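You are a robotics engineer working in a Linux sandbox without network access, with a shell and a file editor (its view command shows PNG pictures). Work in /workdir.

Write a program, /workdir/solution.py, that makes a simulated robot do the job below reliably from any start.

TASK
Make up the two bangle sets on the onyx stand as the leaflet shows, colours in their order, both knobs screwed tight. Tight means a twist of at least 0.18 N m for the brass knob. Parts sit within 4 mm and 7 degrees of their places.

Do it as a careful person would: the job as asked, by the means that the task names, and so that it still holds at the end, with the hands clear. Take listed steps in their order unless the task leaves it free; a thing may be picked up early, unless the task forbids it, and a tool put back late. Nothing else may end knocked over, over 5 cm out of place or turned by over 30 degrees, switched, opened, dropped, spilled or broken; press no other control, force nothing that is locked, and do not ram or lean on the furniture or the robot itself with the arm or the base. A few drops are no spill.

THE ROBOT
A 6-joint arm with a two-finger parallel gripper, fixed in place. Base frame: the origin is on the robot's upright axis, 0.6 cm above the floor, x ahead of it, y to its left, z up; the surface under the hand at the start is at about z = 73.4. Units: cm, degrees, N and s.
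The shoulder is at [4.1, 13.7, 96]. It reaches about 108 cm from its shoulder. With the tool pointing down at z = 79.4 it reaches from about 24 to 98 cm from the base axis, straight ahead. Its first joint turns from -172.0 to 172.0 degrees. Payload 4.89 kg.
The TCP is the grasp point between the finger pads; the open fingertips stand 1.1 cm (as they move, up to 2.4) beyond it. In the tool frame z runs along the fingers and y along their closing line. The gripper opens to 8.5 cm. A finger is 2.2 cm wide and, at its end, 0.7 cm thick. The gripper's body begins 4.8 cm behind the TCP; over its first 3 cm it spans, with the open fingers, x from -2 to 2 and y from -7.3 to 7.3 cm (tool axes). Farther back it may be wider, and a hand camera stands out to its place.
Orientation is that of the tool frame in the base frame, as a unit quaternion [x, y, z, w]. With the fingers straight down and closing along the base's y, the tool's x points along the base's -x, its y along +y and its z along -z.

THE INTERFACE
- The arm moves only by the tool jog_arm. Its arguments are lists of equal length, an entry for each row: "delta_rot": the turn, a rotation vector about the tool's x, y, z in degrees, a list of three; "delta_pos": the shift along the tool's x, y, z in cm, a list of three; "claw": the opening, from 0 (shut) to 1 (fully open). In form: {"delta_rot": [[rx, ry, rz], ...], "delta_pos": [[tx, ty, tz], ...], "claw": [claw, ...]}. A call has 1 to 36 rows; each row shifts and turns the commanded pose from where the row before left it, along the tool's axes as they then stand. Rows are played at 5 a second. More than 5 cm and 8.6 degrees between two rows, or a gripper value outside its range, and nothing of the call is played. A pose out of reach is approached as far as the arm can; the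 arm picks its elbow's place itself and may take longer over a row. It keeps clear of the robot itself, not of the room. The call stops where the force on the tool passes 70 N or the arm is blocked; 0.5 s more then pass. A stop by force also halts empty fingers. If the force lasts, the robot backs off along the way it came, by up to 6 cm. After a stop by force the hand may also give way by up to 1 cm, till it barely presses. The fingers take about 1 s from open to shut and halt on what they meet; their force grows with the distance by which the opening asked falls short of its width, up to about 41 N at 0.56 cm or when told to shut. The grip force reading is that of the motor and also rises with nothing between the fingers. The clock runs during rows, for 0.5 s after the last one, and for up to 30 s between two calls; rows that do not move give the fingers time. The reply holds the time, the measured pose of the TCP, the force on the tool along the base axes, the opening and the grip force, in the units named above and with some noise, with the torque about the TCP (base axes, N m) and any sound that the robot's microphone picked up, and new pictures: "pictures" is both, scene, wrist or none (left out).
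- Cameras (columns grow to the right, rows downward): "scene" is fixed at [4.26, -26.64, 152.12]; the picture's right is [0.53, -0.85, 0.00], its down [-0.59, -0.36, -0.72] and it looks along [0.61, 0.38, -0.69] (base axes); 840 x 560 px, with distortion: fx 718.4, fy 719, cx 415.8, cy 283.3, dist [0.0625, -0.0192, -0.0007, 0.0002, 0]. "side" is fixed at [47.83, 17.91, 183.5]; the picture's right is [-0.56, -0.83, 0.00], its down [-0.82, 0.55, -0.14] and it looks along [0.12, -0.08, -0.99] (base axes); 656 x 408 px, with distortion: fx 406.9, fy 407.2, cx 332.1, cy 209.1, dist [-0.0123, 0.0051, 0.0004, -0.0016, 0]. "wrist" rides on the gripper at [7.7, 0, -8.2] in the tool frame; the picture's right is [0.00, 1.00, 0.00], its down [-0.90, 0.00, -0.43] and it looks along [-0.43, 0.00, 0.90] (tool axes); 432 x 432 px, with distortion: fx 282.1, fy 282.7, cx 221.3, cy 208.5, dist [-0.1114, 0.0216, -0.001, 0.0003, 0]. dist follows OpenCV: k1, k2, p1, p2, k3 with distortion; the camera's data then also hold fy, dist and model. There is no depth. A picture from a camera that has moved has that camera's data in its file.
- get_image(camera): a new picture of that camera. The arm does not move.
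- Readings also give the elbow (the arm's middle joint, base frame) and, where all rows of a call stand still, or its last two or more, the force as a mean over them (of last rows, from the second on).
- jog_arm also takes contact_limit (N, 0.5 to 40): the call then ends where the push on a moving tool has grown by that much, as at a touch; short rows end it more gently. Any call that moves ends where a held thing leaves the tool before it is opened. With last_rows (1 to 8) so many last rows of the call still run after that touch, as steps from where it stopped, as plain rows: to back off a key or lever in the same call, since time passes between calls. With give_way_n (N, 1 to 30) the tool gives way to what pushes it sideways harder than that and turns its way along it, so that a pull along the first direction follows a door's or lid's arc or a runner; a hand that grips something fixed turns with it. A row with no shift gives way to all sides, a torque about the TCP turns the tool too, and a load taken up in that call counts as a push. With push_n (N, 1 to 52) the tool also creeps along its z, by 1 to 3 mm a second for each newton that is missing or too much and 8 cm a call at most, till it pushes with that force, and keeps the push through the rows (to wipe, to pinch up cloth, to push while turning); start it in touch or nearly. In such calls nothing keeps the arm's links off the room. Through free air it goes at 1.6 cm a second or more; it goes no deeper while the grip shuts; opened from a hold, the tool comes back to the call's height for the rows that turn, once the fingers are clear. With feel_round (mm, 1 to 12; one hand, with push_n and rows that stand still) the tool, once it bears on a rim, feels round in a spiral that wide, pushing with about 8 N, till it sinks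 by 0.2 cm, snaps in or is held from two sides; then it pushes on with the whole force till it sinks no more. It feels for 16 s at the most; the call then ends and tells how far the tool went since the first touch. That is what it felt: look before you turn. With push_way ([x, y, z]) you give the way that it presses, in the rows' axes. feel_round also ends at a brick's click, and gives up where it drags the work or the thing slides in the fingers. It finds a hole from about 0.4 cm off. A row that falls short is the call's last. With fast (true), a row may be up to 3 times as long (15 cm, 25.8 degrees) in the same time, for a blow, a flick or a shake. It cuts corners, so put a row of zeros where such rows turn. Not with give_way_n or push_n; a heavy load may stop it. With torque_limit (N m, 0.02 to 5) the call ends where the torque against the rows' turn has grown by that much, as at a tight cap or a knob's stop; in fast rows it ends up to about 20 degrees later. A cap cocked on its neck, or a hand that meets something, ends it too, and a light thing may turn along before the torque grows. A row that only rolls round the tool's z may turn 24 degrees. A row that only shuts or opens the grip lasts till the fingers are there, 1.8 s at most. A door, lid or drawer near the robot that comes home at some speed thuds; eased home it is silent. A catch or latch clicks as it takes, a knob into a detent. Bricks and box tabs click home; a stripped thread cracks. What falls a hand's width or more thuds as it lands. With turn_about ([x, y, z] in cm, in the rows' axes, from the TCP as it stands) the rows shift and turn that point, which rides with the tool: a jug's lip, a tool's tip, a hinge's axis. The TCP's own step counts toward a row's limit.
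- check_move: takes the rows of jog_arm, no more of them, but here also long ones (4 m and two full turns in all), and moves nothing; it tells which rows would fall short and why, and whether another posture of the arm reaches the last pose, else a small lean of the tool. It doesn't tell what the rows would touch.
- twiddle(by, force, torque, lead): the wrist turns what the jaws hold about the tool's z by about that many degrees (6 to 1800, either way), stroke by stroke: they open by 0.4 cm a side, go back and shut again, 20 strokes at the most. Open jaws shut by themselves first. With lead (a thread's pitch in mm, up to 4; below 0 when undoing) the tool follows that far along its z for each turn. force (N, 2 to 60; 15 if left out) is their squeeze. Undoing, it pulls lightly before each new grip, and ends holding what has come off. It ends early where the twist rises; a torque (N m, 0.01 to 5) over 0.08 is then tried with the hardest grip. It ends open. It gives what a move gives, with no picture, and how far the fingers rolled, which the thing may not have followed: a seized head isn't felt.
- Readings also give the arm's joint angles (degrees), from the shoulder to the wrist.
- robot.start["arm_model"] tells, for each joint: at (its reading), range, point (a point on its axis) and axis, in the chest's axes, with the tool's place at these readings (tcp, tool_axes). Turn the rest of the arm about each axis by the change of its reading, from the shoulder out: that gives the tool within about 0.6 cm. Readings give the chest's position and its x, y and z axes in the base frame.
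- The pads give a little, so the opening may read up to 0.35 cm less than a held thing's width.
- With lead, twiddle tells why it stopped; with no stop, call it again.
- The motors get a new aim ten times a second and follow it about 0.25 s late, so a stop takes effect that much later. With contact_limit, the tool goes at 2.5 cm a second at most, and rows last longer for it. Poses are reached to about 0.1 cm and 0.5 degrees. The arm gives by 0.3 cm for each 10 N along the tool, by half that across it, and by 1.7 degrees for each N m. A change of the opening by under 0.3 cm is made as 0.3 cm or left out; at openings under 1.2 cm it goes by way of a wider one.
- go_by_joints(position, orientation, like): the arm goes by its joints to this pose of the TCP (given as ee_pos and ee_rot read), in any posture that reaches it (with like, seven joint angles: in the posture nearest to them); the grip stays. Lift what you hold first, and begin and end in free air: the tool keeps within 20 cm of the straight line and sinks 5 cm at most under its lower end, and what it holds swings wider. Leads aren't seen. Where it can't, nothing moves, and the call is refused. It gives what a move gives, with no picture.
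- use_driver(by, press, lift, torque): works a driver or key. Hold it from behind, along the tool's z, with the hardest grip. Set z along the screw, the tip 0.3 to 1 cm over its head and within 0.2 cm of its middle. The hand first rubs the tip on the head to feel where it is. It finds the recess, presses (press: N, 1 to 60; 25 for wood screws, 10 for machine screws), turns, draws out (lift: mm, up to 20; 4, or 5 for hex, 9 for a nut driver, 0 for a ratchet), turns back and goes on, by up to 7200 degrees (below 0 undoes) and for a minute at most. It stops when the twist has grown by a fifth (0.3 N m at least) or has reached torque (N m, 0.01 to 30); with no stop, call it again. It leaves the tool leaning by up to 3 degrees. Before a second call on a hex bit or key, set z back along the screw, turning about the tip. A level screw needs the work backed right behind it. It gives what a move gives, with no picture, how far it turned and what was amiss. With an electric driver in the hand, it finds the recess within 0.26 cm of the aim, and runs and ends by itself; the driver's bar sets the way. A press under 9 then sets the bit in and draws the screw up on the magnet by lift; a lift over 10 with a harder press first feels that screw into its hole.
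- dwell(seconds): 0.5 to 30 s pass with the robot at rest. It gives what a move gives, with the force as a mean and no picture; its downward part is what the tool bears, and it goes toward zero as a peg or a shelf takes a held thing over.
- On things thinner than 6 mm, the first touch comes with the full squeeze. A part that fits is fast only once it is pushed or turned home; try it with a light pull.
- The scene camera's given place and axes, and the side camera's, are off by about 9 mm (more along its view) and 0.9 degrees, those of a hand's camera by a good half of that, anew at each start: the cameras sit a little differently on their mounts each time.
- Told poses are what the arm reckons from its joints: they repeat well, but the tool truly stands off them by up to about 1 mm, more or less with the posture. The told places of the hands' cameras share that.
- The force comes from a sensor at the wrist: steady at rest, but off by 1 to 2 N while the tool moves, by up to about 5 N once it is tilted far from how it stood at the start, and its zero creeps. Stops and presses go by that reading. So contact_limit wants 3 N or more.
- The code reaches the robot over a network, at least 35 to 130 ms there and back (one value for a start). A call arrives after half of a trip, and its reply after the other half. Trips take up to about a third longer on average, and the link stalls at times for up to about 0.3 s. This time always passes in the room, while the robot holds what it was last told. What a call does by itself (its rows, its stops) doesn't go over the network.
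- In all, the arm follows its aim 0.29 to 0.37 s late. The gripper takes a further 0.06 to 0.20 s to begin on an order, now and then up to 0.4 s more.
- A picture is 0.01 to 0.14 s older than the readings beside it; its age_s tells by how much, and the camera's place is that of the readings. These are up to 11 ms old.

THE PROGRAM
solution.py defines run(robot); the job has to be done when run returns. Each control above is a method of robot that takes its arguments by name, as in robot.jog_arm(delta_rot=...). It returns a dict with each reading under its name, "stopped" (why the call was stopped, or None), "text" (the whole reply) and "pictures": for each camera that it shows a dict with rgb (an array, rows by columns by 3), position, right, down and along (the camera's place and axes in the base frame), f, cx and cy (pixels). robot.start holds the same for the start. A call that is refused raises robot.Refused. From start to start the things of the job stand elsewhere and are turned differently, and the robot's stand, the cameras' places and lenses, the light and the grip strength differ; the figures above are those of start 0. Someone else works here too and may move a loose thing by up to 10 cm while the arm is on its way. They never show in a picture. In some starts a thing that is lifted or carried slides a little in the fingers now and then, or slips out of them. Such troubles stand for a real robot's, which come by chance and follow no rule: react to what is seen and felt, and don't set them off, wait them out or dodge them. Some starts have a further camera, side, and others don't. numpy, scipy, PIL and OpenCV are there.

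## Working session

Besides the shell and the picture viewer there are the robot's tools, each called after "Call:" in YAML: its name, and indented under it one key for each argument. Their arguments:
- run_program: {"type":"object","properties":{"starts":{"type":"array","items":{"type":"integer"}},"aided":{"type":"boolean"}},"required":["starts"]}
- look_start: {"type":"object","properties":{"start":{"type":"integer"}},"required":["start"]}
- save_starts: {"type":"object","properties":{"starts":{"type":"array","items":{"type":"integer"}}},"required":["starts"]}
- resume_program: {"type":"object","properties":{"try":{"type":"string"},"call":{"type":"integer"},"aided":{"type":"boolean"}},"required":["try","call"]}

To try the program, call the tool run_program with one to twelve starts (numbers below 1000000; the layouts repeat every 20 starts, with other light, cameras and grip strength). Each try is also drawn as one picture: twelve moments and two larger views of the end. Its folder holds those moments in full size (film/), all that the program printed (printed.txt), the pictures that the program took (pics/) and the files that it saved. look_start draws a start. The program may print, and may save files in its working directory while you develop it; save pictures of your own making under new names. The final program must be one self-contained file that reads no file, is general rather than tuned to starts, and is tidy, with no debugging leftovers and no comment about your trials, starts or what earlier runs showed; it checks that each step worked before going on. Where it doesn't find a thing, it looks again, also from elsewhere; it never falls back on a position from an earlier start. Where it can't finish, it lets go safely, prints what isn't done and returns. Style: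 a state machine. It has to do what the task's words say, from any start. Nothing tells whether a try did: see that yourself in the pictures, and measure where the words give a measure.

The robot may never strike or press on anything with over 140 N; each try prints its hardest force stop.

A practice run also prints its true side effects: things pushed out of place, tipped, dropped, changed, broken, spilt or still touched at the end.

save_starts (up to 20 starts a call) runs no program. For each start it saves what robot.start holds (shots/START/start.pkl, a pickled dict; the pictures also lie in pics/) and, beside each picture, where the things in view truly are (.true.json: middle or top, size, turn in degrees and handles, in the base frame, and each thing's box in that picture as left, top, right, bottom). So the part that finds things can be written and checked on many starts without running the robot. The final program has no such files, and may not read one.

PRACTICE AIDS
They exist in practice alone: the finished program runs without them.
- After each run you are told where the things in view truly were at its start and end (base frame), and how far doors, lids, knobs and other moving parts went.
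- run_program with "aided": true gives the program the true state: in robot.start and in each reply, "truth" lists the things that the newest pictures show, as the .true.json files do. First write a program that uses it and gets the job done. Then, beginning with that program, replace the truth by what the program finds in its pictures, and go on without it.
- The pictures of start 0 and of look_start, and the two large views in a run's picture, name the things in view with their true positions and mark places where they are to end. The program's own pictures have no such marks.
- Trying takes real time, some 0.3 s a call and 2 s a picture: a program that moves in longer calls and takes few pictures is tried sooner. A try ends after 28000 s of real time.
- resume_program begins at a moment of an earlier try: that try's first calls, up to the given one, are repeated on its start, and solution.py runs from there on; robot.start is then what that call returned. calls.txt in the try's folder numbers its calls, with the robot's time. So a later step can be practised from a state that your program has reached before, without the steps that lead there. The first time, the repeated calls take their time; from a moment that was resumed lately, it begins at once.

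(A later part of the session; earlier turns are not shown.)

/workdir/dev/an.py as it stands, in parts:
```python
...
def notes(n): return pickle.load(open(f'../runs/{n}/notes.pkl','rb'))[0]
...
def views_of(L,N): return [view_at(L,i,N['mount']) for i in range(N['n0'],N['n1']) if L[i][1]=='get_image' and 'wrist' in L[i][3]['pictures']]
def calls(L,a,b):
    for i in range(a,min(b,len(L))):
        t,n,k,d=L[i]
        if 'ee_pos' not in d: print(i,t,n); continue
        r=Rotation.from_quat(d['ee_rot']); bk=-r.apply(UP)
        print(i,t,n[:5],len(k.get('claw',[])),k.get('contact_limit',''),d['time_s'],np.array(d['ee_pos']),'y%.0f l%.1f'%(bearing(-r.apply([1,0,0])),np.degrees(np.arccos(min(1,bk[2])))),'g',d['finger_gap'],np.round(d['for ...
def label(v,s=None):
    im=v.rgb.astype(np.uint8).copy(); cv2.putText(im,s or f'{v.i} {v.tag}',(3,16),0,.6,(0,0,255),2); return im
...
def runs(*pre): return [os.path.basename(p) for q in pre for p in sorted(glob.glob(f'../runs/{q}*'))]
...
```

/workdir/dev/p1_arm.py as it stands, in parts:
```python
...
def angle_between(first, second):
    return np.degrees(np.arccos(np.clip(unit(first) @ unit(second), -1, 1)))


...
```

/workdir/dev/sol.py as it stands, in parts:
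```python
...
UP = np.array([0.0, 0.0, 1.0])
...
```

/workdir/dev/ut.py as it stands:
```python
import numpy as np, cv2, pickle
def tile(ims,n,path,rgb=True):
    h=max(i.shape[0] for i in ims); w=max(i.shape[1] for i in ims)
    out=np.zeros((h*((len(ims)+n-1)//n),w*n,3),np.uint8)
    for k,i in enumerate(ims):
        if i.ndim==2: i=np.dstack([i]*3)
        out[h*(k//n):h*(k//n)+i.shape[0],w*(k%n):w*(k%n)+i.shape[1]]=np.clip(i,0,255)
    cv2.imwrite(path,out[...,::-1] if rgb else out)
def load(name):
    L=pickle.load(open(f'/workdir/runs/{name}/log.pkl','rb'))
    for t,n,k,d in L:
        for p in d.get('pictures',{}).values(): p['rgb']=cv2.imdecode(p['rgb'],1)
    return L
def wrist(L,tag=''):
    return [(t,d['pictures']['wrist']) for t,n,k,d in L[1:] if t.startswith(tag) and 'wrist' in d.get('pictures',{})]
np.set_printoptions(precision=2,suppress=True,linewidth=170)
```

```bash
cd /workdir/dev && cat t4.py; cat > t14.py <<'E'
from an import *
for n in sys.argv[1:]:
    L=load(n); NS=notes(n); print('==',n)
    on=False
    for N in NS:
        if 'DROPPED' in N['dbg2']: on=True
        if not on: continue
        T=N['stand'][0][2]-2.4
        V=views_of(L,N)
        tr=[x for x in (V[-1].truth or []) if 'knob' in x['name']] if V else []
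        tg=N['target']
        print(N['tag'],N['n0'],N['dbg2'][9:50],'| tgt',tg and (tg['foot']-[0,0,T]),tg and round(angle_between(tg['axis'],UP)),tg and round(tg['score'],2),'| true',[(np.array(x['centre'])-[0,0,T],x.get('tilt')) for x in tr], N['dbg'][-45:] if N['tag'].startswith('pick') else '')
E
python t14.py 012_start12 012_start11
```

```text
from t2 import *
def kind(n): return 'roll' if 'roll' in n else 'knob' if 'knob' in n else n.split()[0]
def crop(v,p,size=280,col=(0,255,255),ext=None):
    pts,_=p.outline(v.pos); uv=v.project(pts); c=(uv.min(0)+uv.max(0))/2; e=ext or (uv.max(0)-uv.min(0)).max()*1.25; k=size/e
    M=np.array([[k,0,size/2-k*c[0]],[0,k,size/2-k*c[1]]])
    im=cv2.warpAffine((255*(v.rgb/255)**.8).astype(np.uint8),M,(size,size),flags=cv2.INTER_CUBIC)
    for q in uv[::2]: cv2.circle(im,tuple(np.round(M@[*q,1]).astype(int)),1,col,-1)
    cv2.putText(im,f'{p.kind} {p.score:.2f}',(3,14),0,.5,(0,0,255),1)
    return im
if __name__=='__main__':
  D=[];ims=[]
  for n in sys.argv[1:]:
    L,S,m=calib(n); T=S.middle[2]-2.4
    for v in mkviews(L,'hover',m):
        nm,c=eval(v.tag[6:]); p=Part(kind(nm),at_height(c,T),UP)
        p=best_shift(v,p,level_grid(np.zeros(3),1,1,.1).reshape(-1,3),.1); s0=p.score
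        p=refine([v],p,np.eye(3)[:2]); D.append((v,p,c,s0))
  for k in TUBES:
    E=np.array([[*v.hr.inv().apply(at_height(p.foot-c,0))[:2],s0,p.score] for v,p,c,s0 in D if p.kind==k]); print(k,E.mean(0),E.std(0))
    ims+=[crop(v,p) for v,p,c,s0 in D if p.kind==k][::2 if k!='knob' else 1][:3]
  tile(ims,6,'../v/a.png')
== 012_start12
fit 14 432 'DROPPED 14')" | tgt [ 75.91 -24.51   0.  ] 0 0.0 | true [] 
recover 14 438  | tgt [ 75.91 -24.51   0.  ] 0 0.0 | true [(array([ 56.5, -34.3,   3.8]), 179)] 
check 14 443  | tgt [ 75.91 -24.51   0.  ] 0 0.0 | true [(array([ 56.5, -34.3,   3.8]), 179)] 
search 14 451  | tgt [ 56.57 -34.22   4.93] 2 0.74 | true [(array([ 56.5, -34.3,   3.8]), 179)] 
pick 14 470 'the knob is not in the fingers')" | tgt [ 56.57 -34.22   4.93] 2 0.74 | true [(array([ 56.5, -34.3,   3.8]), 179)] core=np.float64(0.3783783783783784)), 'knob')
recover 14 478  | tgt [ 56.57 -34.22   4.93] 2 0.74 | true [(array([ 56.5, -34.3,   3.8]), 179)] 
check 14 484  | tgt [ 56.57 -34.22   4.93] 2 0.74 | true [(array([ 56.5, -34.3,   3.8]), 179)] 
search 14 495  | tgt [ 56.57 -34.22   4.93] 3 0.72 | true [(array([ 56.5, -34.3,   3.8]), 179)] 
pick 14 514 'the knob is not in the fingers')" | tgt [ 56.57 -34.22   4.93] 3 0.72 | true [(array([ 56.5, -34.3,   3.8]), 179)] , score=np.float64(0.547945205479452)), None)
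recover 14 521  | tgt [ 56.57 -34.22   4.93] 3 0.72 | true [(array([ 56.5, -34.3,   3.8]), 179)] 
check 14 527  | tgt [ 56.57 -34.22   4.93] 3 0.72 | true [(array([ 56.5, -34.3,   3.8]), 179)] 
search 14 536  | tgt [ 56.58 -34.22   4.91] 3 0.73 | true [(array([ 56.5, -34.3,   3.8]), 179)] 
pick 14 555 'the knob is not in the fingers')" | tgt [ 56.58 -34.22   4.91] 3 0.73 | true [(array([ 56.5, -34.3,   3.8]), 179)] 0.01, 1.  ]), score=np.float64(0.5)), 'knob')
recover 14 565  | tgt [ 56.58 -34.22   4.91] 3 0.73 | true [(array([ 56.5, -34.3,   3.8]), 179)] 
check 14 571  | tgt [ 56.58 -34.22   4.91] 3 0.73 | true [(array([ 56.5, -34.3,   3.8]), 179)] 
search 14 579  | tgt [ 56.58 -34.25   4.96] 3 0.75 | true [(array([ 56.5, -34.3,   3.8]), 179)] 
pick 14 598 'the knob is not in the fingers')" | tgt [ 56.58 -34.25   4.96] 3 0.75 | true [(array([ 56.5, -34.3,   3.8]), 179)] core=np.float64(0.5753424657534246)), 'knob')
recover 14 605  | tgt [ 56.58 -34.25   4.96] 3 0.75 | true [(array([ 56.5, -34.3,   3.8]), 179)] 
check 14 611  | tgt [ 56.58 -34.25   4.96] 3 0.75 | true [(array([ 56.5, -34.3,   3.8]), 179)] 
search 14 619  | tgt [ 56.58 -34.23   5.03] 177 0.75 | true [(array([ 56.5, -34.3,   3.8]), 179)] 
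pick 14 638  | tgt [ 56.58 -34.23   5.03] 177 0.75 | true [(array([ 56.5, -34.3,   3.8]), 179)]  score=np.float64(0.6363636363636364)), None)
set_down 14 645  | tgt [ 56.58 -34.23   5.03] 177 0.75 | true [] 
approach 14 652 'the knob is not where it was seen')" | tgt [ 56.58 -34.23   5.03] 177 0.75 | true [(array([ 83.3, -29. ,   1.7]), 126)] 
recover 14 656  | tgt [ 56.58 -34.23   5.03] 177 0.75 | true [(array([ 83.3, -29. ,   1.7]), 126)] 
approach 14 659  | tgt [ 56.58 -34.23   5.03] 177 0.75 | true [] 
search 14 659  | tgt [ 84.18 -29.62   2.28] 127 0.84 | true [(array([ 83.3, -29. ,   1.7]), 126)] 
pick 14 677  | tgt [ 84.18 -29.62   2.28] 127 0.84 | true [(array([ 83.3, -29. ,   1.7]), 126)] score=np.float64(0.680672268907563)), 'knob')
set_down 14 686  | tgt [ 84.18 -29.62   2.28] 127 0.84 | true [] 
approach 14 693  | tgt [ 73.28 -15.72   0.  ] 0 0.0 | true [(array([ 73.3, -15.7,   1.4]), 0)] 
pick 14 699  | tgt [ 73.28 -15.72   0.  ] 0 0.0 | true [(array([ 73.3, -15.7,   1.4]), 0)] core=np.float64(0.6438356164383562)), 'knob')
fit 14 706  | tgt [ 73.28 -15.72   0.  ] 0 0.0 | true [(array([ 61.9, -31.1,  17.5]), 0)] 
screw 14 713  | tgt [ 73.28 -15.72   0.  ] 0 0.0 | true [] 
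check 14 722  | tgt [ 73.28 -15.72   0.  ] 0 0.0 | true [(array([ 62. , -31.1,  13. ]), 0)] 
approach 15 731  | tgt [ 45.05 -51.94   0.  ] 0 0.0 | true [(array([ 62. , -31.1,  13. ]), 0)] 
pick 15 734  | tgt [ 45.05 -51.94   0.  ] 0 0.0 | true [(array([ 62. , -31.1,  13. ]), 0)] core=np.float64(0.7567567567567568)), 'knob')
fit 15 742 'DROPPED 15')" | tgt [ 45.05 -51.94   0.  ] 0 0.0 | true [] 
recover 15 748  | tgt [ 45.05 -51.94   0.  ] 0 0.0 | true [(array([ 62. , -31.1,  13. ]), 0)] 
check 15 753  | tgt [ 45.05 -51.94   0.  ] 0 0.0 | true [(array([ 62. , -31.1,  13. ]), 0)] 
search 15 761  | tgt [ 57.23 -30.33   0.86] 36 0.48 | true [(array([ 62. , -31.1,  13. ]), 0)] 
pick 15 780 'the fingers met something beside the kno | tgt [ 57.23 -30.33   0.86] 36 0.48 | true [(array([ 62. , -31.1,  13. ]), 0)] score=np.float64(0.417910447761194)), 'knob')
recover 15 787  | tgt [ 57.23 -30.33   0.86] 36 0.48 | true [(array([ 62. , -31.1,  13. ]), 0)] 
check 15 792  | tgt [ 57.23 -30.33   0.86] 36 0.48 | true [(array([ 62. , -31.1,  13. ]), 0)] 
search 15 801  | tgt [ 57.08 -30.64   0.98] 35 0.41 | true [(array([ 62. , -31.1,  13. ]), 0)] 
pick 15 820 'there is no knob under the hand')" | tgt [ 57.08 -30.64   0.98] 35 0.41 | true [(array([ 62. , -31.1,  13. ]), 0)]  0.57, 0.82]), score=np.float64(0.25)), None)
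recover 15 826  | tgt [ 57.08 -30.64   0.98] 35 0.41 | true [(array([ 62. , -31.1,  13. ]), 0)] 
check 15 830  | tgt [ 57.08 -30.64   0.98] 35 0.41 | true [(array([ 62. , -31.1,  13. ]), 0)] 
search 15 838  | tgt [ 57.08 -30.59   0.98] 34 0.4 | true [(array([ 62. , -31.1,  13. ]), 0)] 
pick 15 857 'there is no knob under the hand')" | tgt [ 57.08 -30.59   0.98] 34 0.4 | true [(array([ 62. , -31.1,  13. ]), 0)] ,  0.83]), score=np.float64(0.203125)), None)
recover 15 863  | tgt [ 57.08 -30.59   0.98] 34 0.4 | true [(array([ 62. , -31.1,  13. ]), 0)] 
check 15 867  | tgt [ 57.08 -30.59   0.98] 34 0.4 | true [(array([ 62. , -31.1,  13. ]), 0)] 
search 15 875  | tgt [ 57.09 -30.59   1.02] 34 0.44 | true [(array([ 62. , -31.1,  13. ]), 0)] 
pick 15 894 'there is no knob under the hand')" | tgt [ 57.09 -30.59   1.02] 34 0.44 | true [(array([ 62. , -31.1,  13. ]), 0)] core=np.float64(0.2647058823529412)), 'knob')
recover 15 899  | tgt [ 57.09 -30.59   1.02] 34 0.44 | true [(array([ 62. , -31.1,  13. ]), 0)] 
check 15 903  | tgt [ 57.09 -30.59   1.02] 34 0.44 | true [(array([ 62. , -31.1,  13. ]), 0)] 
search 15 912  | tgt [ 57.12 -30.59   1.  ] 34 0.43 | true [(array([ 62. , -31.1,  13. ]), 0)] 
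pick 15 931 'the fingers met something beside the kno | tgt [ 57.12 -30.59   1.  ] 34 0.43 | true [(array([ 62. , -31.1,  13. ]), 0)] ore=np.float64(0.30303030303030304)), 'knob')
recover 15 938  | tgt [ 57.12 -30.59   1.  ] 34 0.43 | true [(array([ 62. , -31.1,  13. ]), 0)] 
check 15 943  | tgt [ 57.12 -30.59   1.  ] 34 0.43 | true [(array([ 62. , -31.1,  13. ]), 0)] 
search 15 951  | tgt [ 57.2  -30.38   0.99] 35 0.47 | true [(array([ 62. , -31.1,  13. ]), 0)] 
pick 15 970 'there is no knob under the hand')" | tgt [ 57.2  -30.38   0.99] 35 0.47 | true [(array([ 62. , -31.1,  13. ]), 0)]  score=np.float64(0.2463768115942029)), None)
recover 15 976  | tgt [ 57.2  -30.38   0.99] 35 0.47 | true [(array([ 62. , -31.1,  13. ]), 0)] 
check 15 980  | tgt [ 57.2  -30.38   0.99] 35 0.47 | true [(array([ 62. , -31.1,  13. ]), 0)] 
search 15 990  | tgt [ 57.16 -30.38   0.99] 35 0.47 | true [(array([ 62. , -31.1,  13. ]), 0)] 
pick 15 1009 'there is no knob under the hand')" | tgt [ 57.16 -30.38   0.99] 35 0.47 | true [(array([ 62. , -31.1,  13. ]), 0)]  0.82]), score=np.float64(0.265625)), 'knob')
recover 15 1014  | tgt [ 57.16 -30.38   0.99] 35 0.47 | true [(array([ 62. , -31.1,  13. ]), 0)] 
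check 15 1018  | tgt [ 57.16 -30.38   0.99] 35 0.47 | true [(array([ 62. , -31.1,  13. ]), 0)] 
search 15 1026  | tgt [ 57.15 -30.41   1.1 ] 34 0.49 | true [(array([ 62. , -31.1,  13. ]), 0)] 
pick 15 1045 'there is no knob under the hand')" | tgt [ 57.15 -30.41   1.1 ] 34 0.49 | true [(array([ 62. , -31.1,  13. ]), 0)] score=np.float64(0.29310344827586204)), None)
recover 15 1051  | tgt [ 57.15 -30.41   1.1 ] 34 0.49 | true [(array([ 62. , -31.1,  13. ]), 0)] 
check 15 1055  | tgt [ 57.15 -30.41   1.1 ] 34 0.49 | true [(array([ 62. , -31.1,  13. ]), 0)] 
search 15 1063  | tgt [ 57.18 -30.37   1.05] 35 0.45 | true [(array([ 62. , -31.1,  13. ]), 0)] 
pick 15 1082 'there is no knob under the hand')" | tgt [ 57.18 -30.37   1.05] 35 0.45 | true [(array([ 62. , -31.1,  13. ]), 0)]  score=np.float64(0.2608695652173913)), None)
recover 15 1088  | tgt [ 57.18 -30.37   1.05] 35 0.45 | true [(array([ 62. , -31.1,  13. ]), 0)] 
check 15 1092  | tgt [ 57.18 -30.37   1.05] 35 0.45 | true [(array([ 62. , -31.1,  13. ]), 0)] 
search 15 1101  | tgt [ 57.17 -30.38   1.01] 36 0.48 | true [(array([ 62. , -31.1,  13. ]), 0)] 
pick 15 1120 'there is no knob under the hand')" | tgt [ 57.17 -30.38   1.01] 36 0.48 | true [(array([ 62. , -31.1,  13. ]), 0)] ore=np.float64(0.29850746268656714)), 'knob')
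recover 15 1125  | tgt [ 57.17 -30.38   1.01] 36 0.48 | true [(array([ 62. , -31.1,  13. ]), 0)] 
check 15 1129  | tgt [ 57.17 -30.38   1.01] 36 0.48 | true [(array([ 62. , -31.1,  13. ]), 0)] 
search 15 1138  | tgt [ 57.19 -30.38   1.01] 35 0.45 | true [(array([ 62. , -31.1,  13. ]), 0)] 
pick 15 1157 'there is no knob under the hand')" | tgt [ 57.19 -30.38   1.01] 35 0.45 | true [(array([ 62. , -31.1,  13. ]), 0)] core=np.float64(0.2857142857142857)), 'knob')
recover 15 1162  | tgt [ 57.19 -30.38   1.01] 35 0.45 | true [(array([ 62. , -31.1,  13. ]), 0)] 
check 15 1166  | tgt [ 57.19 -30.38   1.01] 35 0.45 | true [(array([ 62. , -31.1,  13. ]), 0)] 
search 15 1174  | tgt [ 57.16 -30.36   1.  ] 35 0.47 | true [(array([ 62. , -31.1,  13. ]), 0)] 
pick 15 1193 'there is no knob under the hand')" | tgt [ 57.16 -30.36   1.  ] 35 0.47 | true [(array([ 62. , -31.1,  13. ]), 0)] score=np.float64(0.22727272727272727)), None)
recover 15 1199  | tgt [ 57.16 -30.36   1.  ] 35 0.47 | true [(array([ 62. , -31.1,  13. ]), 0)] 
check 15 1203  | tgt [ 57.16 -30.36   1.  ] 35 0.47 | true [(array([ 62. , -31.1,  13. ]), 0)] 
search 15 1211  | tgt [ 57.14 -30.38   1.  ] 36 0.44 | true [(array([ 62. , -31.1,  13. ]), 0)] 
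pick 15 1230 'there is no knob under the hand')" | tgt [ 57.14 -30.38   1.  ] 36 0.44 | true [(array([ 62. , -31.1,  13. ]), 0)] score=np.float64(0.19298245614035087)), None)
give_up 15 1236  | tgt [ 57.14 -30.38   1.  ] 36 0.44 | true [] 
withdraw 15 1236  | tgt [ 57.14 -30.38   1.  ] 36 0.44 | true [] 
== 012_start11
fit 14 432 'DROPPED 14')" | tgt [ 45.12 -55.73   0.  ] 0 0.0 | true [] 
recover 14 438  | tgt [ 45.12 -55.73   0.  ] 0 0.0 | true [(array([ 79.4, -20.3,   1.4]), 0)] 
check 14 443  | tgt [ 45.12 -55.73   0.  ] 0 0.0 | true [(array([ 79.4, -20.3,   1.4]), 0)] 
search 14 451  | tgt [ 58.29 -41.5    2.54] 1 0.86 | true [(array([ 79.4, -20.3,   1.4]), 0)] 
pick 14 470  | tgt [ 58.29 -41.5    2.54] 1 0.86 | true [(array([ 79.4, -20.3,   1.4]), 0)] core=np.float64(0.6712328767123288)), 'knob')
set_down 14 478  | tgt [ 58.29 -41.5    2.54] 1 0.86 | true [] 
approach 14 485  | tgt [ 65.9  -19.46   0.  ] 0 0.0 | true [(array([ 79.4, -20.3,   1.4]), 0)] 
pick 14 489  | tgt [ 65.9  -19.46   0.  ] 0 0.0 | true [(array([ 79.4, -20.3,   1.4]), 0)] core=np.float64(0.6575342465753424)), 'knob')
fit 14 497  | tgt [ 65.9  -19.46   0.  ] 0 0.0 | true [(array([ 79.4, -20.3,   1.4]), 0)] 
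screw 14 505  | tgt [ 65.9  -19.46   0.  ] 0 0.0 | true [] 
check 14 514  | tgt [ 65.9  -19.46   0.  ] 0 0.0 | true [(array([ 79.4, -20.3,   1.4]), 0)] 
approach 15 524  | tgt [ 79.43 -20.26   0.  ] 0 0.0 | true [(array([ 79.4, -20.3,   1.4]), 0)] 
pick 15 527  | tgt [ 79.43 -20.26   0.  ] 0 0.0 | true [(array([ 79.4, -20.3,   1.4]), 0)] core=np.float64(0.6891891891891891)), 'knob')
fit 15 534 'DROPPED 15')" | tgt [ 79.43 -20.26   0.  ] 0 0.0 | true [] 
recover 15 540  | tgt [ 79.43 -20.26   0.  ] 0 0.0 | true [(array([ 72.8, -53.8,   1.4]), 170)] 
check 15 545  | tgt [ 79.43 -20.26   0.  ] 0 0.0 | true [(array([ 72.8, -53.8,   1.4]), 170)] 
search 15 555  | tgt [ 72.69 -53.57   2.45] 12 0.73 | true [(array([ 72.8, -53.8,   1.4]), 170)] 
pick 15 574 'the knob is not in the fingers')" | tgt [ 72.69 -53.57   2.45] 12 0.73 | true [(array([ 72.8, -53.8,   1.4]), 170)] core=np.float64(0.6756756756756757)), 'knob')
recover 15 582  | tgt [ 72.69 -53.57   2.45] 12 0.73 | true [(array([ 72.8, -53.8,   1.4]), 170)] 
approach 15 588  | tgt [ 72.69 -53.57   2.45] 12 0.73 | true [] 
search 15 588  | tgt [ 73.18 -55.06   3.88] 63 0.55 | true [(array([ 72.8, -53.8,   1.4]), 170)] 
pick 15 606 'the fingers met something beside the kno | tgt [ 73.18 -55.06   3.88] 63 0.55 | true [(array([ 72.8, -53.8,   1.4]), 170)] score=np.float64(0.42452830188679247)), None)
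recover 15 616  | tgt [ 73.18 -55.06   3.88] 63 0.55 | true [(array([ 72.8, -53.8,   1.4]), 170)] 
approach 15 621  | tgt [ 73.18 -55.06   3.88] 63 0.55 | true [] 
search 15 621  | tgt [ 74.49 -55.18   2.48] 107 0.54 | true [(array([ 72.8, -53.8,   1.4]), 170)] 
pick 15 639 'the hand met something over the knob')" | tgt [ 74.49 -55.18   2.48] 107 0.54 | true [] None
recover 15 642  | tgt [ 74.49 -55.18   2.48] 107 0.54 | true [(array([ 72.8, -53.8,   1.4]), 170)] 
approach 15 647  | tgt [ 74.49 -55.18   2.48] 107 0.54 | true [] 
search 15 647  | tgt [ 75.97 -57.58   3.55] 109 0.55 | true [(array([ 72.8, -53.8,   1.4]), 170)] 
pick 15 665 'the fingers met something beside the kno | tgt [ 75.97 -57.58   3.55] 109 0.55 | true [(array([ 72.8, -53.8,   1.4]), 170)] 0.66, -0.32]), score=np.float64(0.47)), None)
recover 15 674  | tgt [ 75.97 -57.58   3.55] 109 0.55 | true [(array([ 72.8, -53.8,   1.4]), 170)] 
approach 15 679  | tgt [ 75.97 -57.58   3.55] 109 0.55 | true [] 
search 15 679  | tgt [ 74.69 -55.32   3.84] 69 0.55 | true [(array([ 72.8, -53.8,   1.4]), 170)] 
pick 15 697 'the fingers met something beside the kno | tgt [ 74.69 -55.32   3.84] 69 0.55 | true [(array([ 72.8, -53.8,   1.4]), 170)] score=np.float64(0.36752136752136755)), None)
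recover 15 704  | tgt [ 74.69 -55.32   3.84] 69 0.55 | true [(array([ 72.8, -53.8,   1.4]), 170)] 
approach 15 709  | tgt [ 74.69 -55.32   3.84] 69 0.55 | true [] 
search 15 709  | tgt [ 75.85 -58.07   2.51] 107 0.48 | true [(array([ 72.8, -53.8,   1.4]), 170)] 
pick 15 727 'the hand met something over the knob')" | tgt [ 75.85 -58.07   2.51] 107 0.48 | true [] None
recover 15 730  | tgt [ 75.85 -58.07   2.51] 107 0.48 | true [(array([ 72.8, -53.8,   1.4]), 170)] 
approach 15 735  | tgt [ 75.85 -58.07   2.51] 107 0.48 | true [] 
search 15 735  | tgt [ 65.31 -69.81  -0.15] 108 0.41 | true [(array([ 72.8, -53.8,   1.4]), 170)] 
pick 15 753 'the hand met something over the knob')" | tgt [ 65.31 -69.81  -0.15] 108 0.41 | true [] None
recover 15 756  | tgt [ 65.31 -69.81  -0.15] 108 0.41 | true [(array([ 72.8, -53.8,   1.4]), 170)] 
approach 15 761  | tgt [ 65.31 -69.81  -0.15] 108 0.41 | true [] 
search 15 761  | tgt None None None | true [(array([ 72.8, -53.8,   1.4]), 170)] 
approach 15 779  | tgt None None None | true [] 
survey 15 779  | tgt None None None | true [(array([ 72.8, -53.8,   1.4]), 170)] 
approach 15 804  | tgt None None None | true [] 
survey 15 804  | tgt None None None | true [(array([ 72.8, -53.8,   1.4]), 170)] 
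approach 15 826  | tgt None None None | true [] 
search 15 826  | tgt [ 72.43 -53.57   2.34] 55 0.6 | true [(array([ 72.8, -53.8,   1.4]), 170)] 
pick 15 844 'there is no knob under the hand')" | tgt [ 72.43 -53.57   2.34] 55 0.6 | true [(array([ 72.8, -53.8,   1.4]), 170)] core=np.float64(0.2948717948717949)), 'knob')
recover 15 849  | tgt [ 72.43 -53.57   2.34] 55 0.6 | true [(array([ 72.8, -53.8,   1.4]), 170)] 
approach 15 853  | tgt [ 72.43 -53.57   2.34] 55 0.6 | true [] 
search 15 853  | tgt [ 54.28 -47.29   0.86] 102 0.5 | true [(array([ 72.8, -53.8,   1.4]), 170)] 
pick 15 871 'the fingers met something beside the kno | tgt [ 54.28 -47.29   0.86] 102 0.5 | true [(array([ 72.8, -53.8,   1.4]), 170)] score=np.float64(0.33980582524271846)), None)
recover 15 879  | tgt [ 54.28 -47.29   0.86] 102 0.5 | true [(array([ 72.8, -53.8,   1.4]), 170)] 
check 15 884  | tgt [ 54.28 -47.29   0.86] 102 0.5 | true [(array([ 72.8, -53.8,   1.4]), 170)] 
search 15 892  | tgt None None None | true [(array([ 72.8, -53.8,   1.4]), 170)] 
approach 15 911  | tgt None None None | true [] 
survey 15 911  | tgt None None None | true [(array([ 72.8, -53.8,   1.4]), 170)] 
approach 15 936  | tgt None None None | true [] 
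search 15 936  | tgt [ 72.44 -53.57   2.37] 55 0.62 | true [(array([ 72.8, -53.8,   1.4]), 170)] 
pick 15 955 'the knob is not in the fingers')" | tgt [ 72.44 -53.57   2.37] 55 0.62 | true [(array([ 72.8, -53.8,   1.4]), 170)] -0.07,  0.57]), score=np.float64(0.4)), None)
recover 15 965  | tgt [ 72.44 -53.57   2.37] 55 0.62 | true [(array([ 74.5, -53.5,   1.4]), 172)] 
approach 15 971  | tgt [ 72.44 -53.57   2.37] 55 0.62 | true [] 
search 15 971  | tgt [ 74.64 -53.44   2.6 ] 174 0.96 | true [(array([ 74.5, -53.5,   1.4]), 172)] 
pick 15 989 'the fingers met something beside the kno | tgt [ 74.64 -53.44   2.6 ] 174 0.96 | true [(array([ 74.5, -53.5,   1.4]), 172)] core=np.float64(0.4305555555555556)), 'knob')
recover 15 999  | tgt [ 74.64 -53.44   2.6 ] 174 0.96 | true [(array([ 74.5, -53.4,   1.4]), 170)] 
approach 15 1004  | tgt [ 74.64 -53.44   2.6 ] 174 0.96 | true [] 
search 15 1004  | tgt [ 64.28 -70.13  -0.63] 67 0.42 | true [(array([ 74.5, -53.4,   1.4]), 170)] 
pick 15 1022 'the hand met something over the knob')" | tgt [ 64.28 -70.13  -0.63] 67 0.42 | true [] None
recover 15 1026  | tgt [ 64.28 -70.13  -0.63] 67 0.42 | true [(array([ 74.5, -53.4,   1.4]), 170)] 
approach 15 1031  | tgt [ 64.28 -70.13  -0.63] 67 0.42 | true [] 
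search 15 1031  | tgt [ 64.25 -73.44   4.05] 110 0.5 | true [(array([ 74.5, -53.4,   1.4]), 170)] 
pick 15 1049 'there is no knob under the hand')" | tgt [ 64.25 -73.44   4.05] 110 0.5 | true [(array([ 74.5, -53.4,   1.4]), 170)] score=np.float64(0.20833333333333334)), None)
give_up 15 1054  | tgt [ 64.25 -73.44   4.05] 110 0.5 | true [] 
withdraw 15 1054  | tgt [ 64.25 -73.44   4.05] 110 0.5 | true [] 
```

```bash
cd /workdir/dev && cat > t15.py <<'E'
from an import *
ims=[]
for n,n0 in (('012_start12',451),('012_start12',761),('012_start11',555)):
    L=load(n); N=[N for N in notes(n) if N['n0']==n0 and N['tag'].startswith('search')][0]
    V=views_of(L,N)
    ims+=[label(v) for v in V[::2]]+[label(V[3])]
tile(ims,4,'../v/a.png')
E
python t15.py
```

```text
(no output)
```

View /workdir/v/a.png

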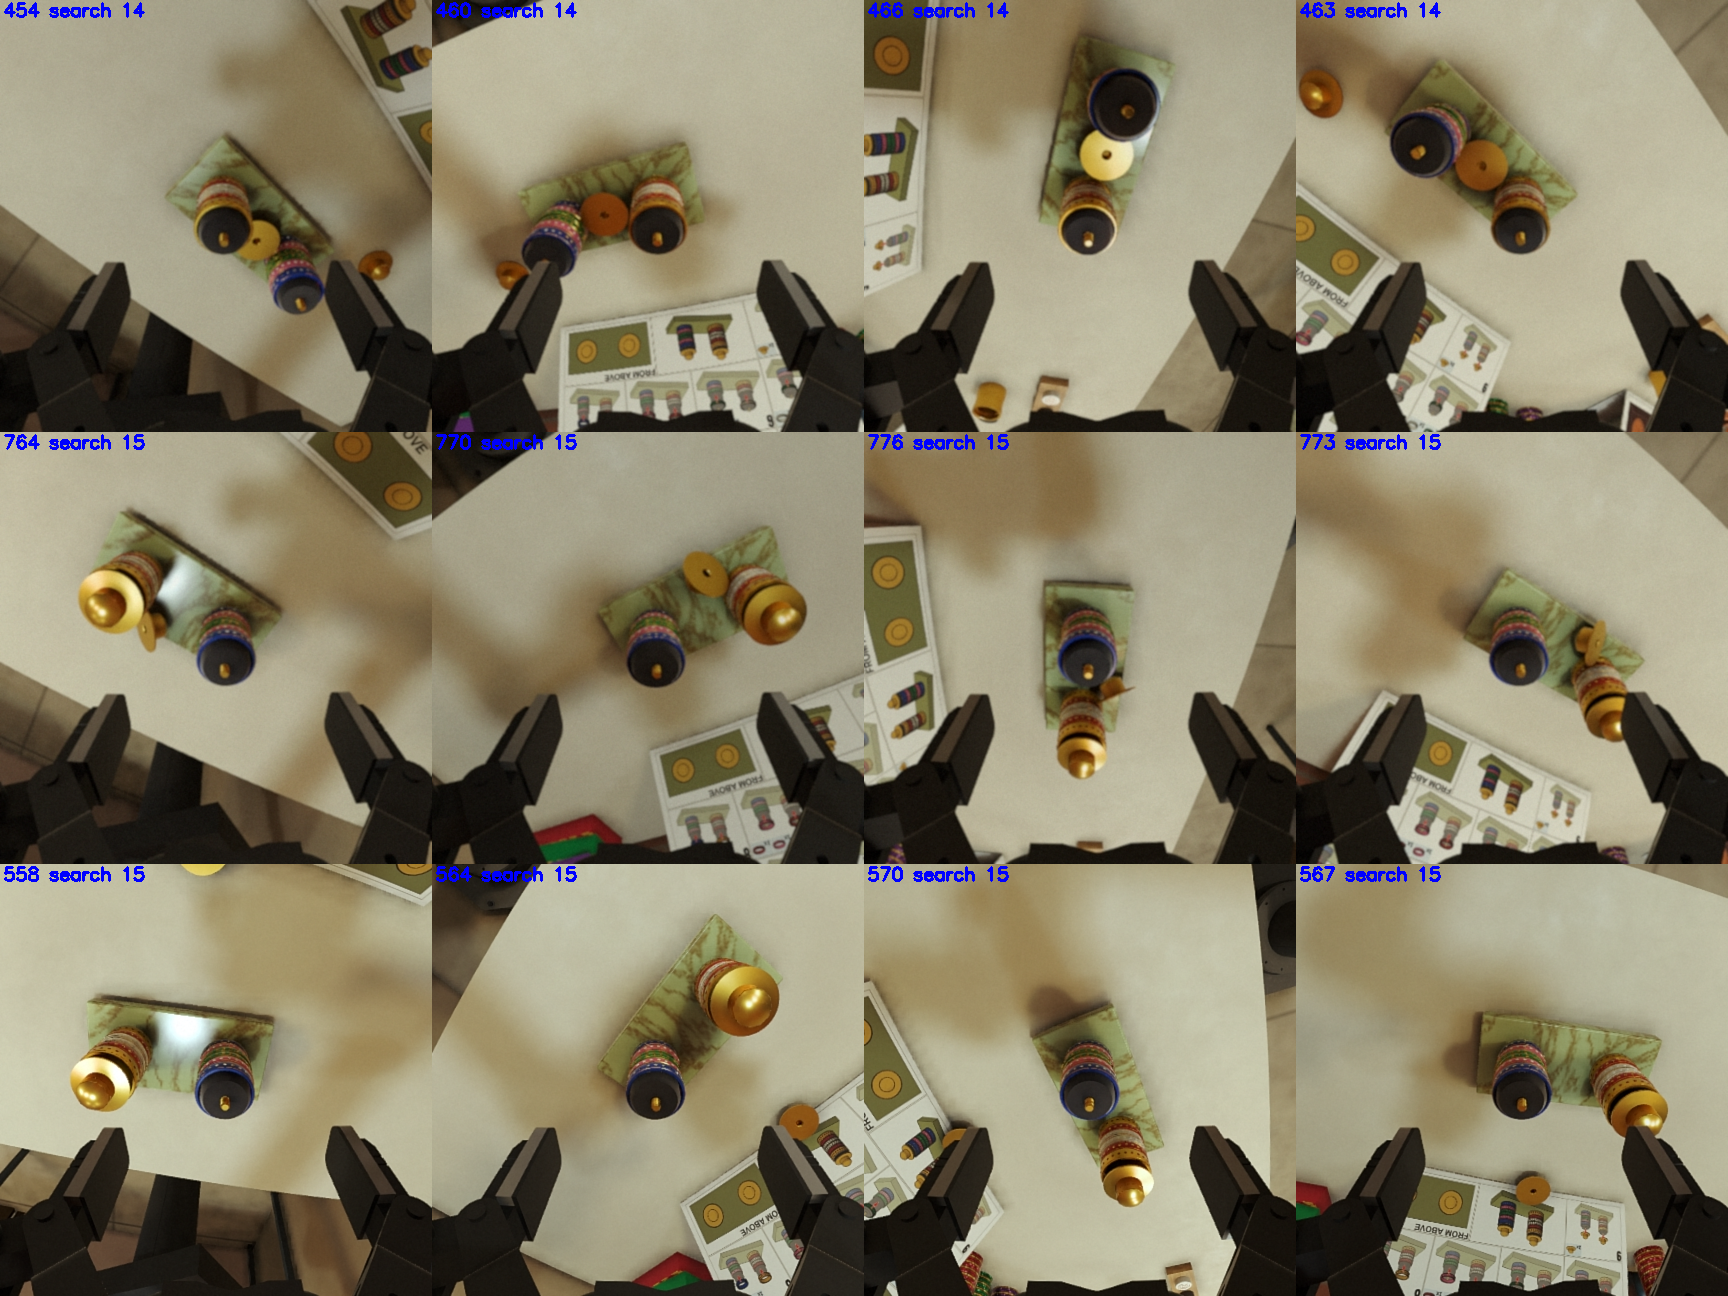

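```bash
cd /workdir/dev && cat > t16.py <<'E'
from an import *
for n in runs(*sys.argv[1:]):
    L=load(n)
    for i,l in enumerate(L):
        if 'left the tool' in (l[3].get('stopped') or ''):
            print(n); calls(L,i-3,i+1); print('   grip force', [L[j][3].get('grip_force') for j in range(i-3,i+1)])
E
python t16.py 009 010 011 012; cat t2.py | head -40; nproc
```

```text
010_start1
603 recover 14 jog_a 1  941.2 [ 67.85 -29.35  94.51] y-41 l9.8 g 2.96 [-1  1 -2]   
604 recover 14 jog_a 3  942.5 [ 67.93 -29.32  96.89] y-37 l0.1 g 2.96 [-1  0 -1]   
605 recover 14 dwell 0  943.6 [ 67.93 -29.33  96.9 ] y-37 l0.1 g 2.96 [-1  0 -1]   
606 set_down 14 jog_a 7  946.3 [ 79.03 -12.68  94.03] y-40 l9.6 g 0.0 [0 0 0]  stopped in row 7: the held thing left the tool; th thud
   grip force [37.5, 37.1, 37.9, 9.8]
010_start1
715 pick 14 jog_a 1  1113.8 [79.33 -9.81 77.92] y-18 l0.1 g 2.99 [0 0 1]   
716 pick 14 dwell 0  1114.8 [79.33 -9.81 77.92] y-18 l0.1 g 2.99 [0 0 0]   
717 pick 14 get_image
718 fit 14 jog_a 6  1116.6 [79.29 -9.82 91.61] y-18 l0.1 g 0.0 [0 0 0]  stopped in row 6: the held thing left the tool; th 
   grip force [37.7, 37.8, None, 25.5]
010_start6
476 pick 14 jog_a 1  768.8 [ 47.91 -57.36  77.05] y-65 l0.2 g 2.99 [0 0 0]   
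477 pick 14 dwell 0  770.0 [ 47.91 -57.37  77.05] y-65 l0.2 g 2.99 [0 0 0]   
478 pick 14 get_image
479 fit 14 jog_a 6  771.5 [ 47.97 -57.32  87.35] y-65 l0.2 g 0.0 [0 0 0]  stopped in row 4: the held thing left the tool; th 
   grip force [22.9, 23.0, None, 18.3]
011_start5
431 pick 14 jog_a 1  668.2 [ 28.11 -73.35  80.62] y-83 l0.2 g 5.05 [ 0  0 -1]   
432 pick 14 jog_a 8 4.0 670.5 [ 28.08 -73.34  77.62] y-83 l0.2 g 5.05 [ 0 -1  0]   
433 pick 14 jog_a 1  672.1 [ 28.09 -73.34  77.64] y-83 l0.2 g 3.0 [-1  0  0]   
434 fit 14 jog_a 6  673.9 [ 28.13 -73.3   93.58] y-83 l0.1 g 0.0 [ 0  0 -1]  stopped in row 6: the held thing left the tool; th 
   grip force [0.1, 0.0, 41.6, 31.1]
011_start8
512 pick 15 jog_a 1  1031.7 [ 85.18 -17.96  80.03] y23 l0.3 g 5.04 [-1  1  1]   
513 pick 15 jog_a 8 4.0 1034.1 [ 85.17 -17.95  77.12] y23 l0.3 g 5.04 [-1  1  1]   
514 pick 15 jog_a 1  1035.6 [ 85.17 -17.96  77.14] y23 l0.2 g 2.97 [-1  1  1]   
515 fit 15 jog_a 6  1037.0 [ 85.14 -17.93  87.49] y23 l0.1 g 0.0 [0 1 1]  stopped in row 4: the held thing left the tool; th 
   grip force [0.1, 0.1, 25.9, 21.1]
011_start9
468 pick 15 jog_a 1  937.8 [73.6  54.55 80.09] y75 l0.1 g 5.01 [ 0  0 -1]   
469 pick 15 jog_a 8 4.0 940.2 [73.52 54.59 77.14] y75 l0.1 g 5.01 [0 0 0]   
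470 pick 15 jog_a 1  941.8 [73.52 54.59 77.14] y75 l0.1 g 2.97 [ 0 -1  0]   
471 fit 15 jog_a 6  943.5 [73.56 54.61 90.26] y75 l0.1 g 0.0 [0 0 0]  stopped in row 5: the held thing left the tool; th 
   grip force [0.1, 0.1, 37.1, 29.8]
012_start15
522 pick 14 jog_a 1  871.3 [ 78.1  -27.39  79.53] y-31 l0.2 g 5.03 [0 0 0]   
523 pick 14 jog_a 10 4.0 874.0 [ 78.1  -27.38  76.7 ] y-31 l0.2 g 5.03 [0 0 0]   
524 pick 14 jog_a 1  875.5 [ 78.  -27.4  76.7] y-31 l0.3 g 2.96 [1 0 0]   
525 fit 14 jog_a 6  877.1 [ 78.04 -27.43  88.46] y-31 l0.2 g 0.0 [0 0 0]  stopped in row 5: the held thing left the tool; th 
   grip force [0.0, 0.0, 42.6, 31.7]
012_start15
649 pick 15 jog_a 1  1236.1 [ 47.88 -51.68  79.58] y12 l0.3 g 5.0 [0 0 0]   
650 pick 15 jog_a 10 4.0 1238.8 [ 47.87 -51.61  76.79] y12 l0.3 g 5.0 [0 0 0]   
651 pick 15 jog_a 1  1240.2 [ 47.87 -51.6   76.81] y12 l0.3 g 3.0 [ 0 -1  0]   
652 fit 15 jog_a 6  1241.5 [ 47.88 -51.61  86.63] y12 l0.0 g 0.0 [0 0 0]  stopped in row 4: the held thing left the tool; th 
   grip force [0.1, 0.0, 43.1, 25.5]
from ut import *; from sol import *
import sys,time
def mkviews(L,tag,mount=np.zeros(6)):
    out=[];last=None
    for t,n,k,d in L:
        if 'ee_pos' in d: last=d
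        if t.startswith(tag) and n=='get_image' and 'wrist' in d['pictures']:
            v=View(d['pictures']['wrist'],mount); v.tag=t; v.truth=d.get('truth')
            v.hp=np.array(last['ee_pos']); v.hr=Rotation.from_quat(last['ee_rot']); v.gap=last['finger_gap']
            for c in finger_pieces(v.gap): v.hide(v.hp+v.hr.apply(c))
            out.append(v)
    return out
def calib(name,verbose=False):
    L=load(name); st=[t for t in L[0][3]['truth'] if 'stand' in t['name']][0]
    t=time.time()
    V=mkviews(L,'cal')
    s,m,y=find_slab(V[0],at_height(st['centre'],76.4),20)
    S=Stand(m,y); mount=S.calibrate(V); S.learn(V)
    z=[d for t,n,k,d in L if t=='touch' and d['stopped']][0]['ee_pos'][2]-2.43-10.4
    mount[:3]+=V[0].told_rot.inv().apply(UP*(z-S.middle[2])); S.middle[2]=z
    for v in V: v.remount(mount)
    if verbose:
        print(name,round(s,2),mount,'dz',round(S.middle[2]-2.4-st['foot_top_z'][0],2),'mid',(S.post(0)+S.post(1))[:2]/2-st['centre'][:2],round(time.time()-t,1))
        p=S.post(0); o=[]
        for v in V: ok=S.follow(v); o.append(str((S.post(0)-p)[:2]) if ok else 'X')
        print('    ',' '.join(o))
    return L,S,mount
if __name__=='__main__':
    for n in sys.argv[1:]: L,S,m=calib(n,True)
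2
```

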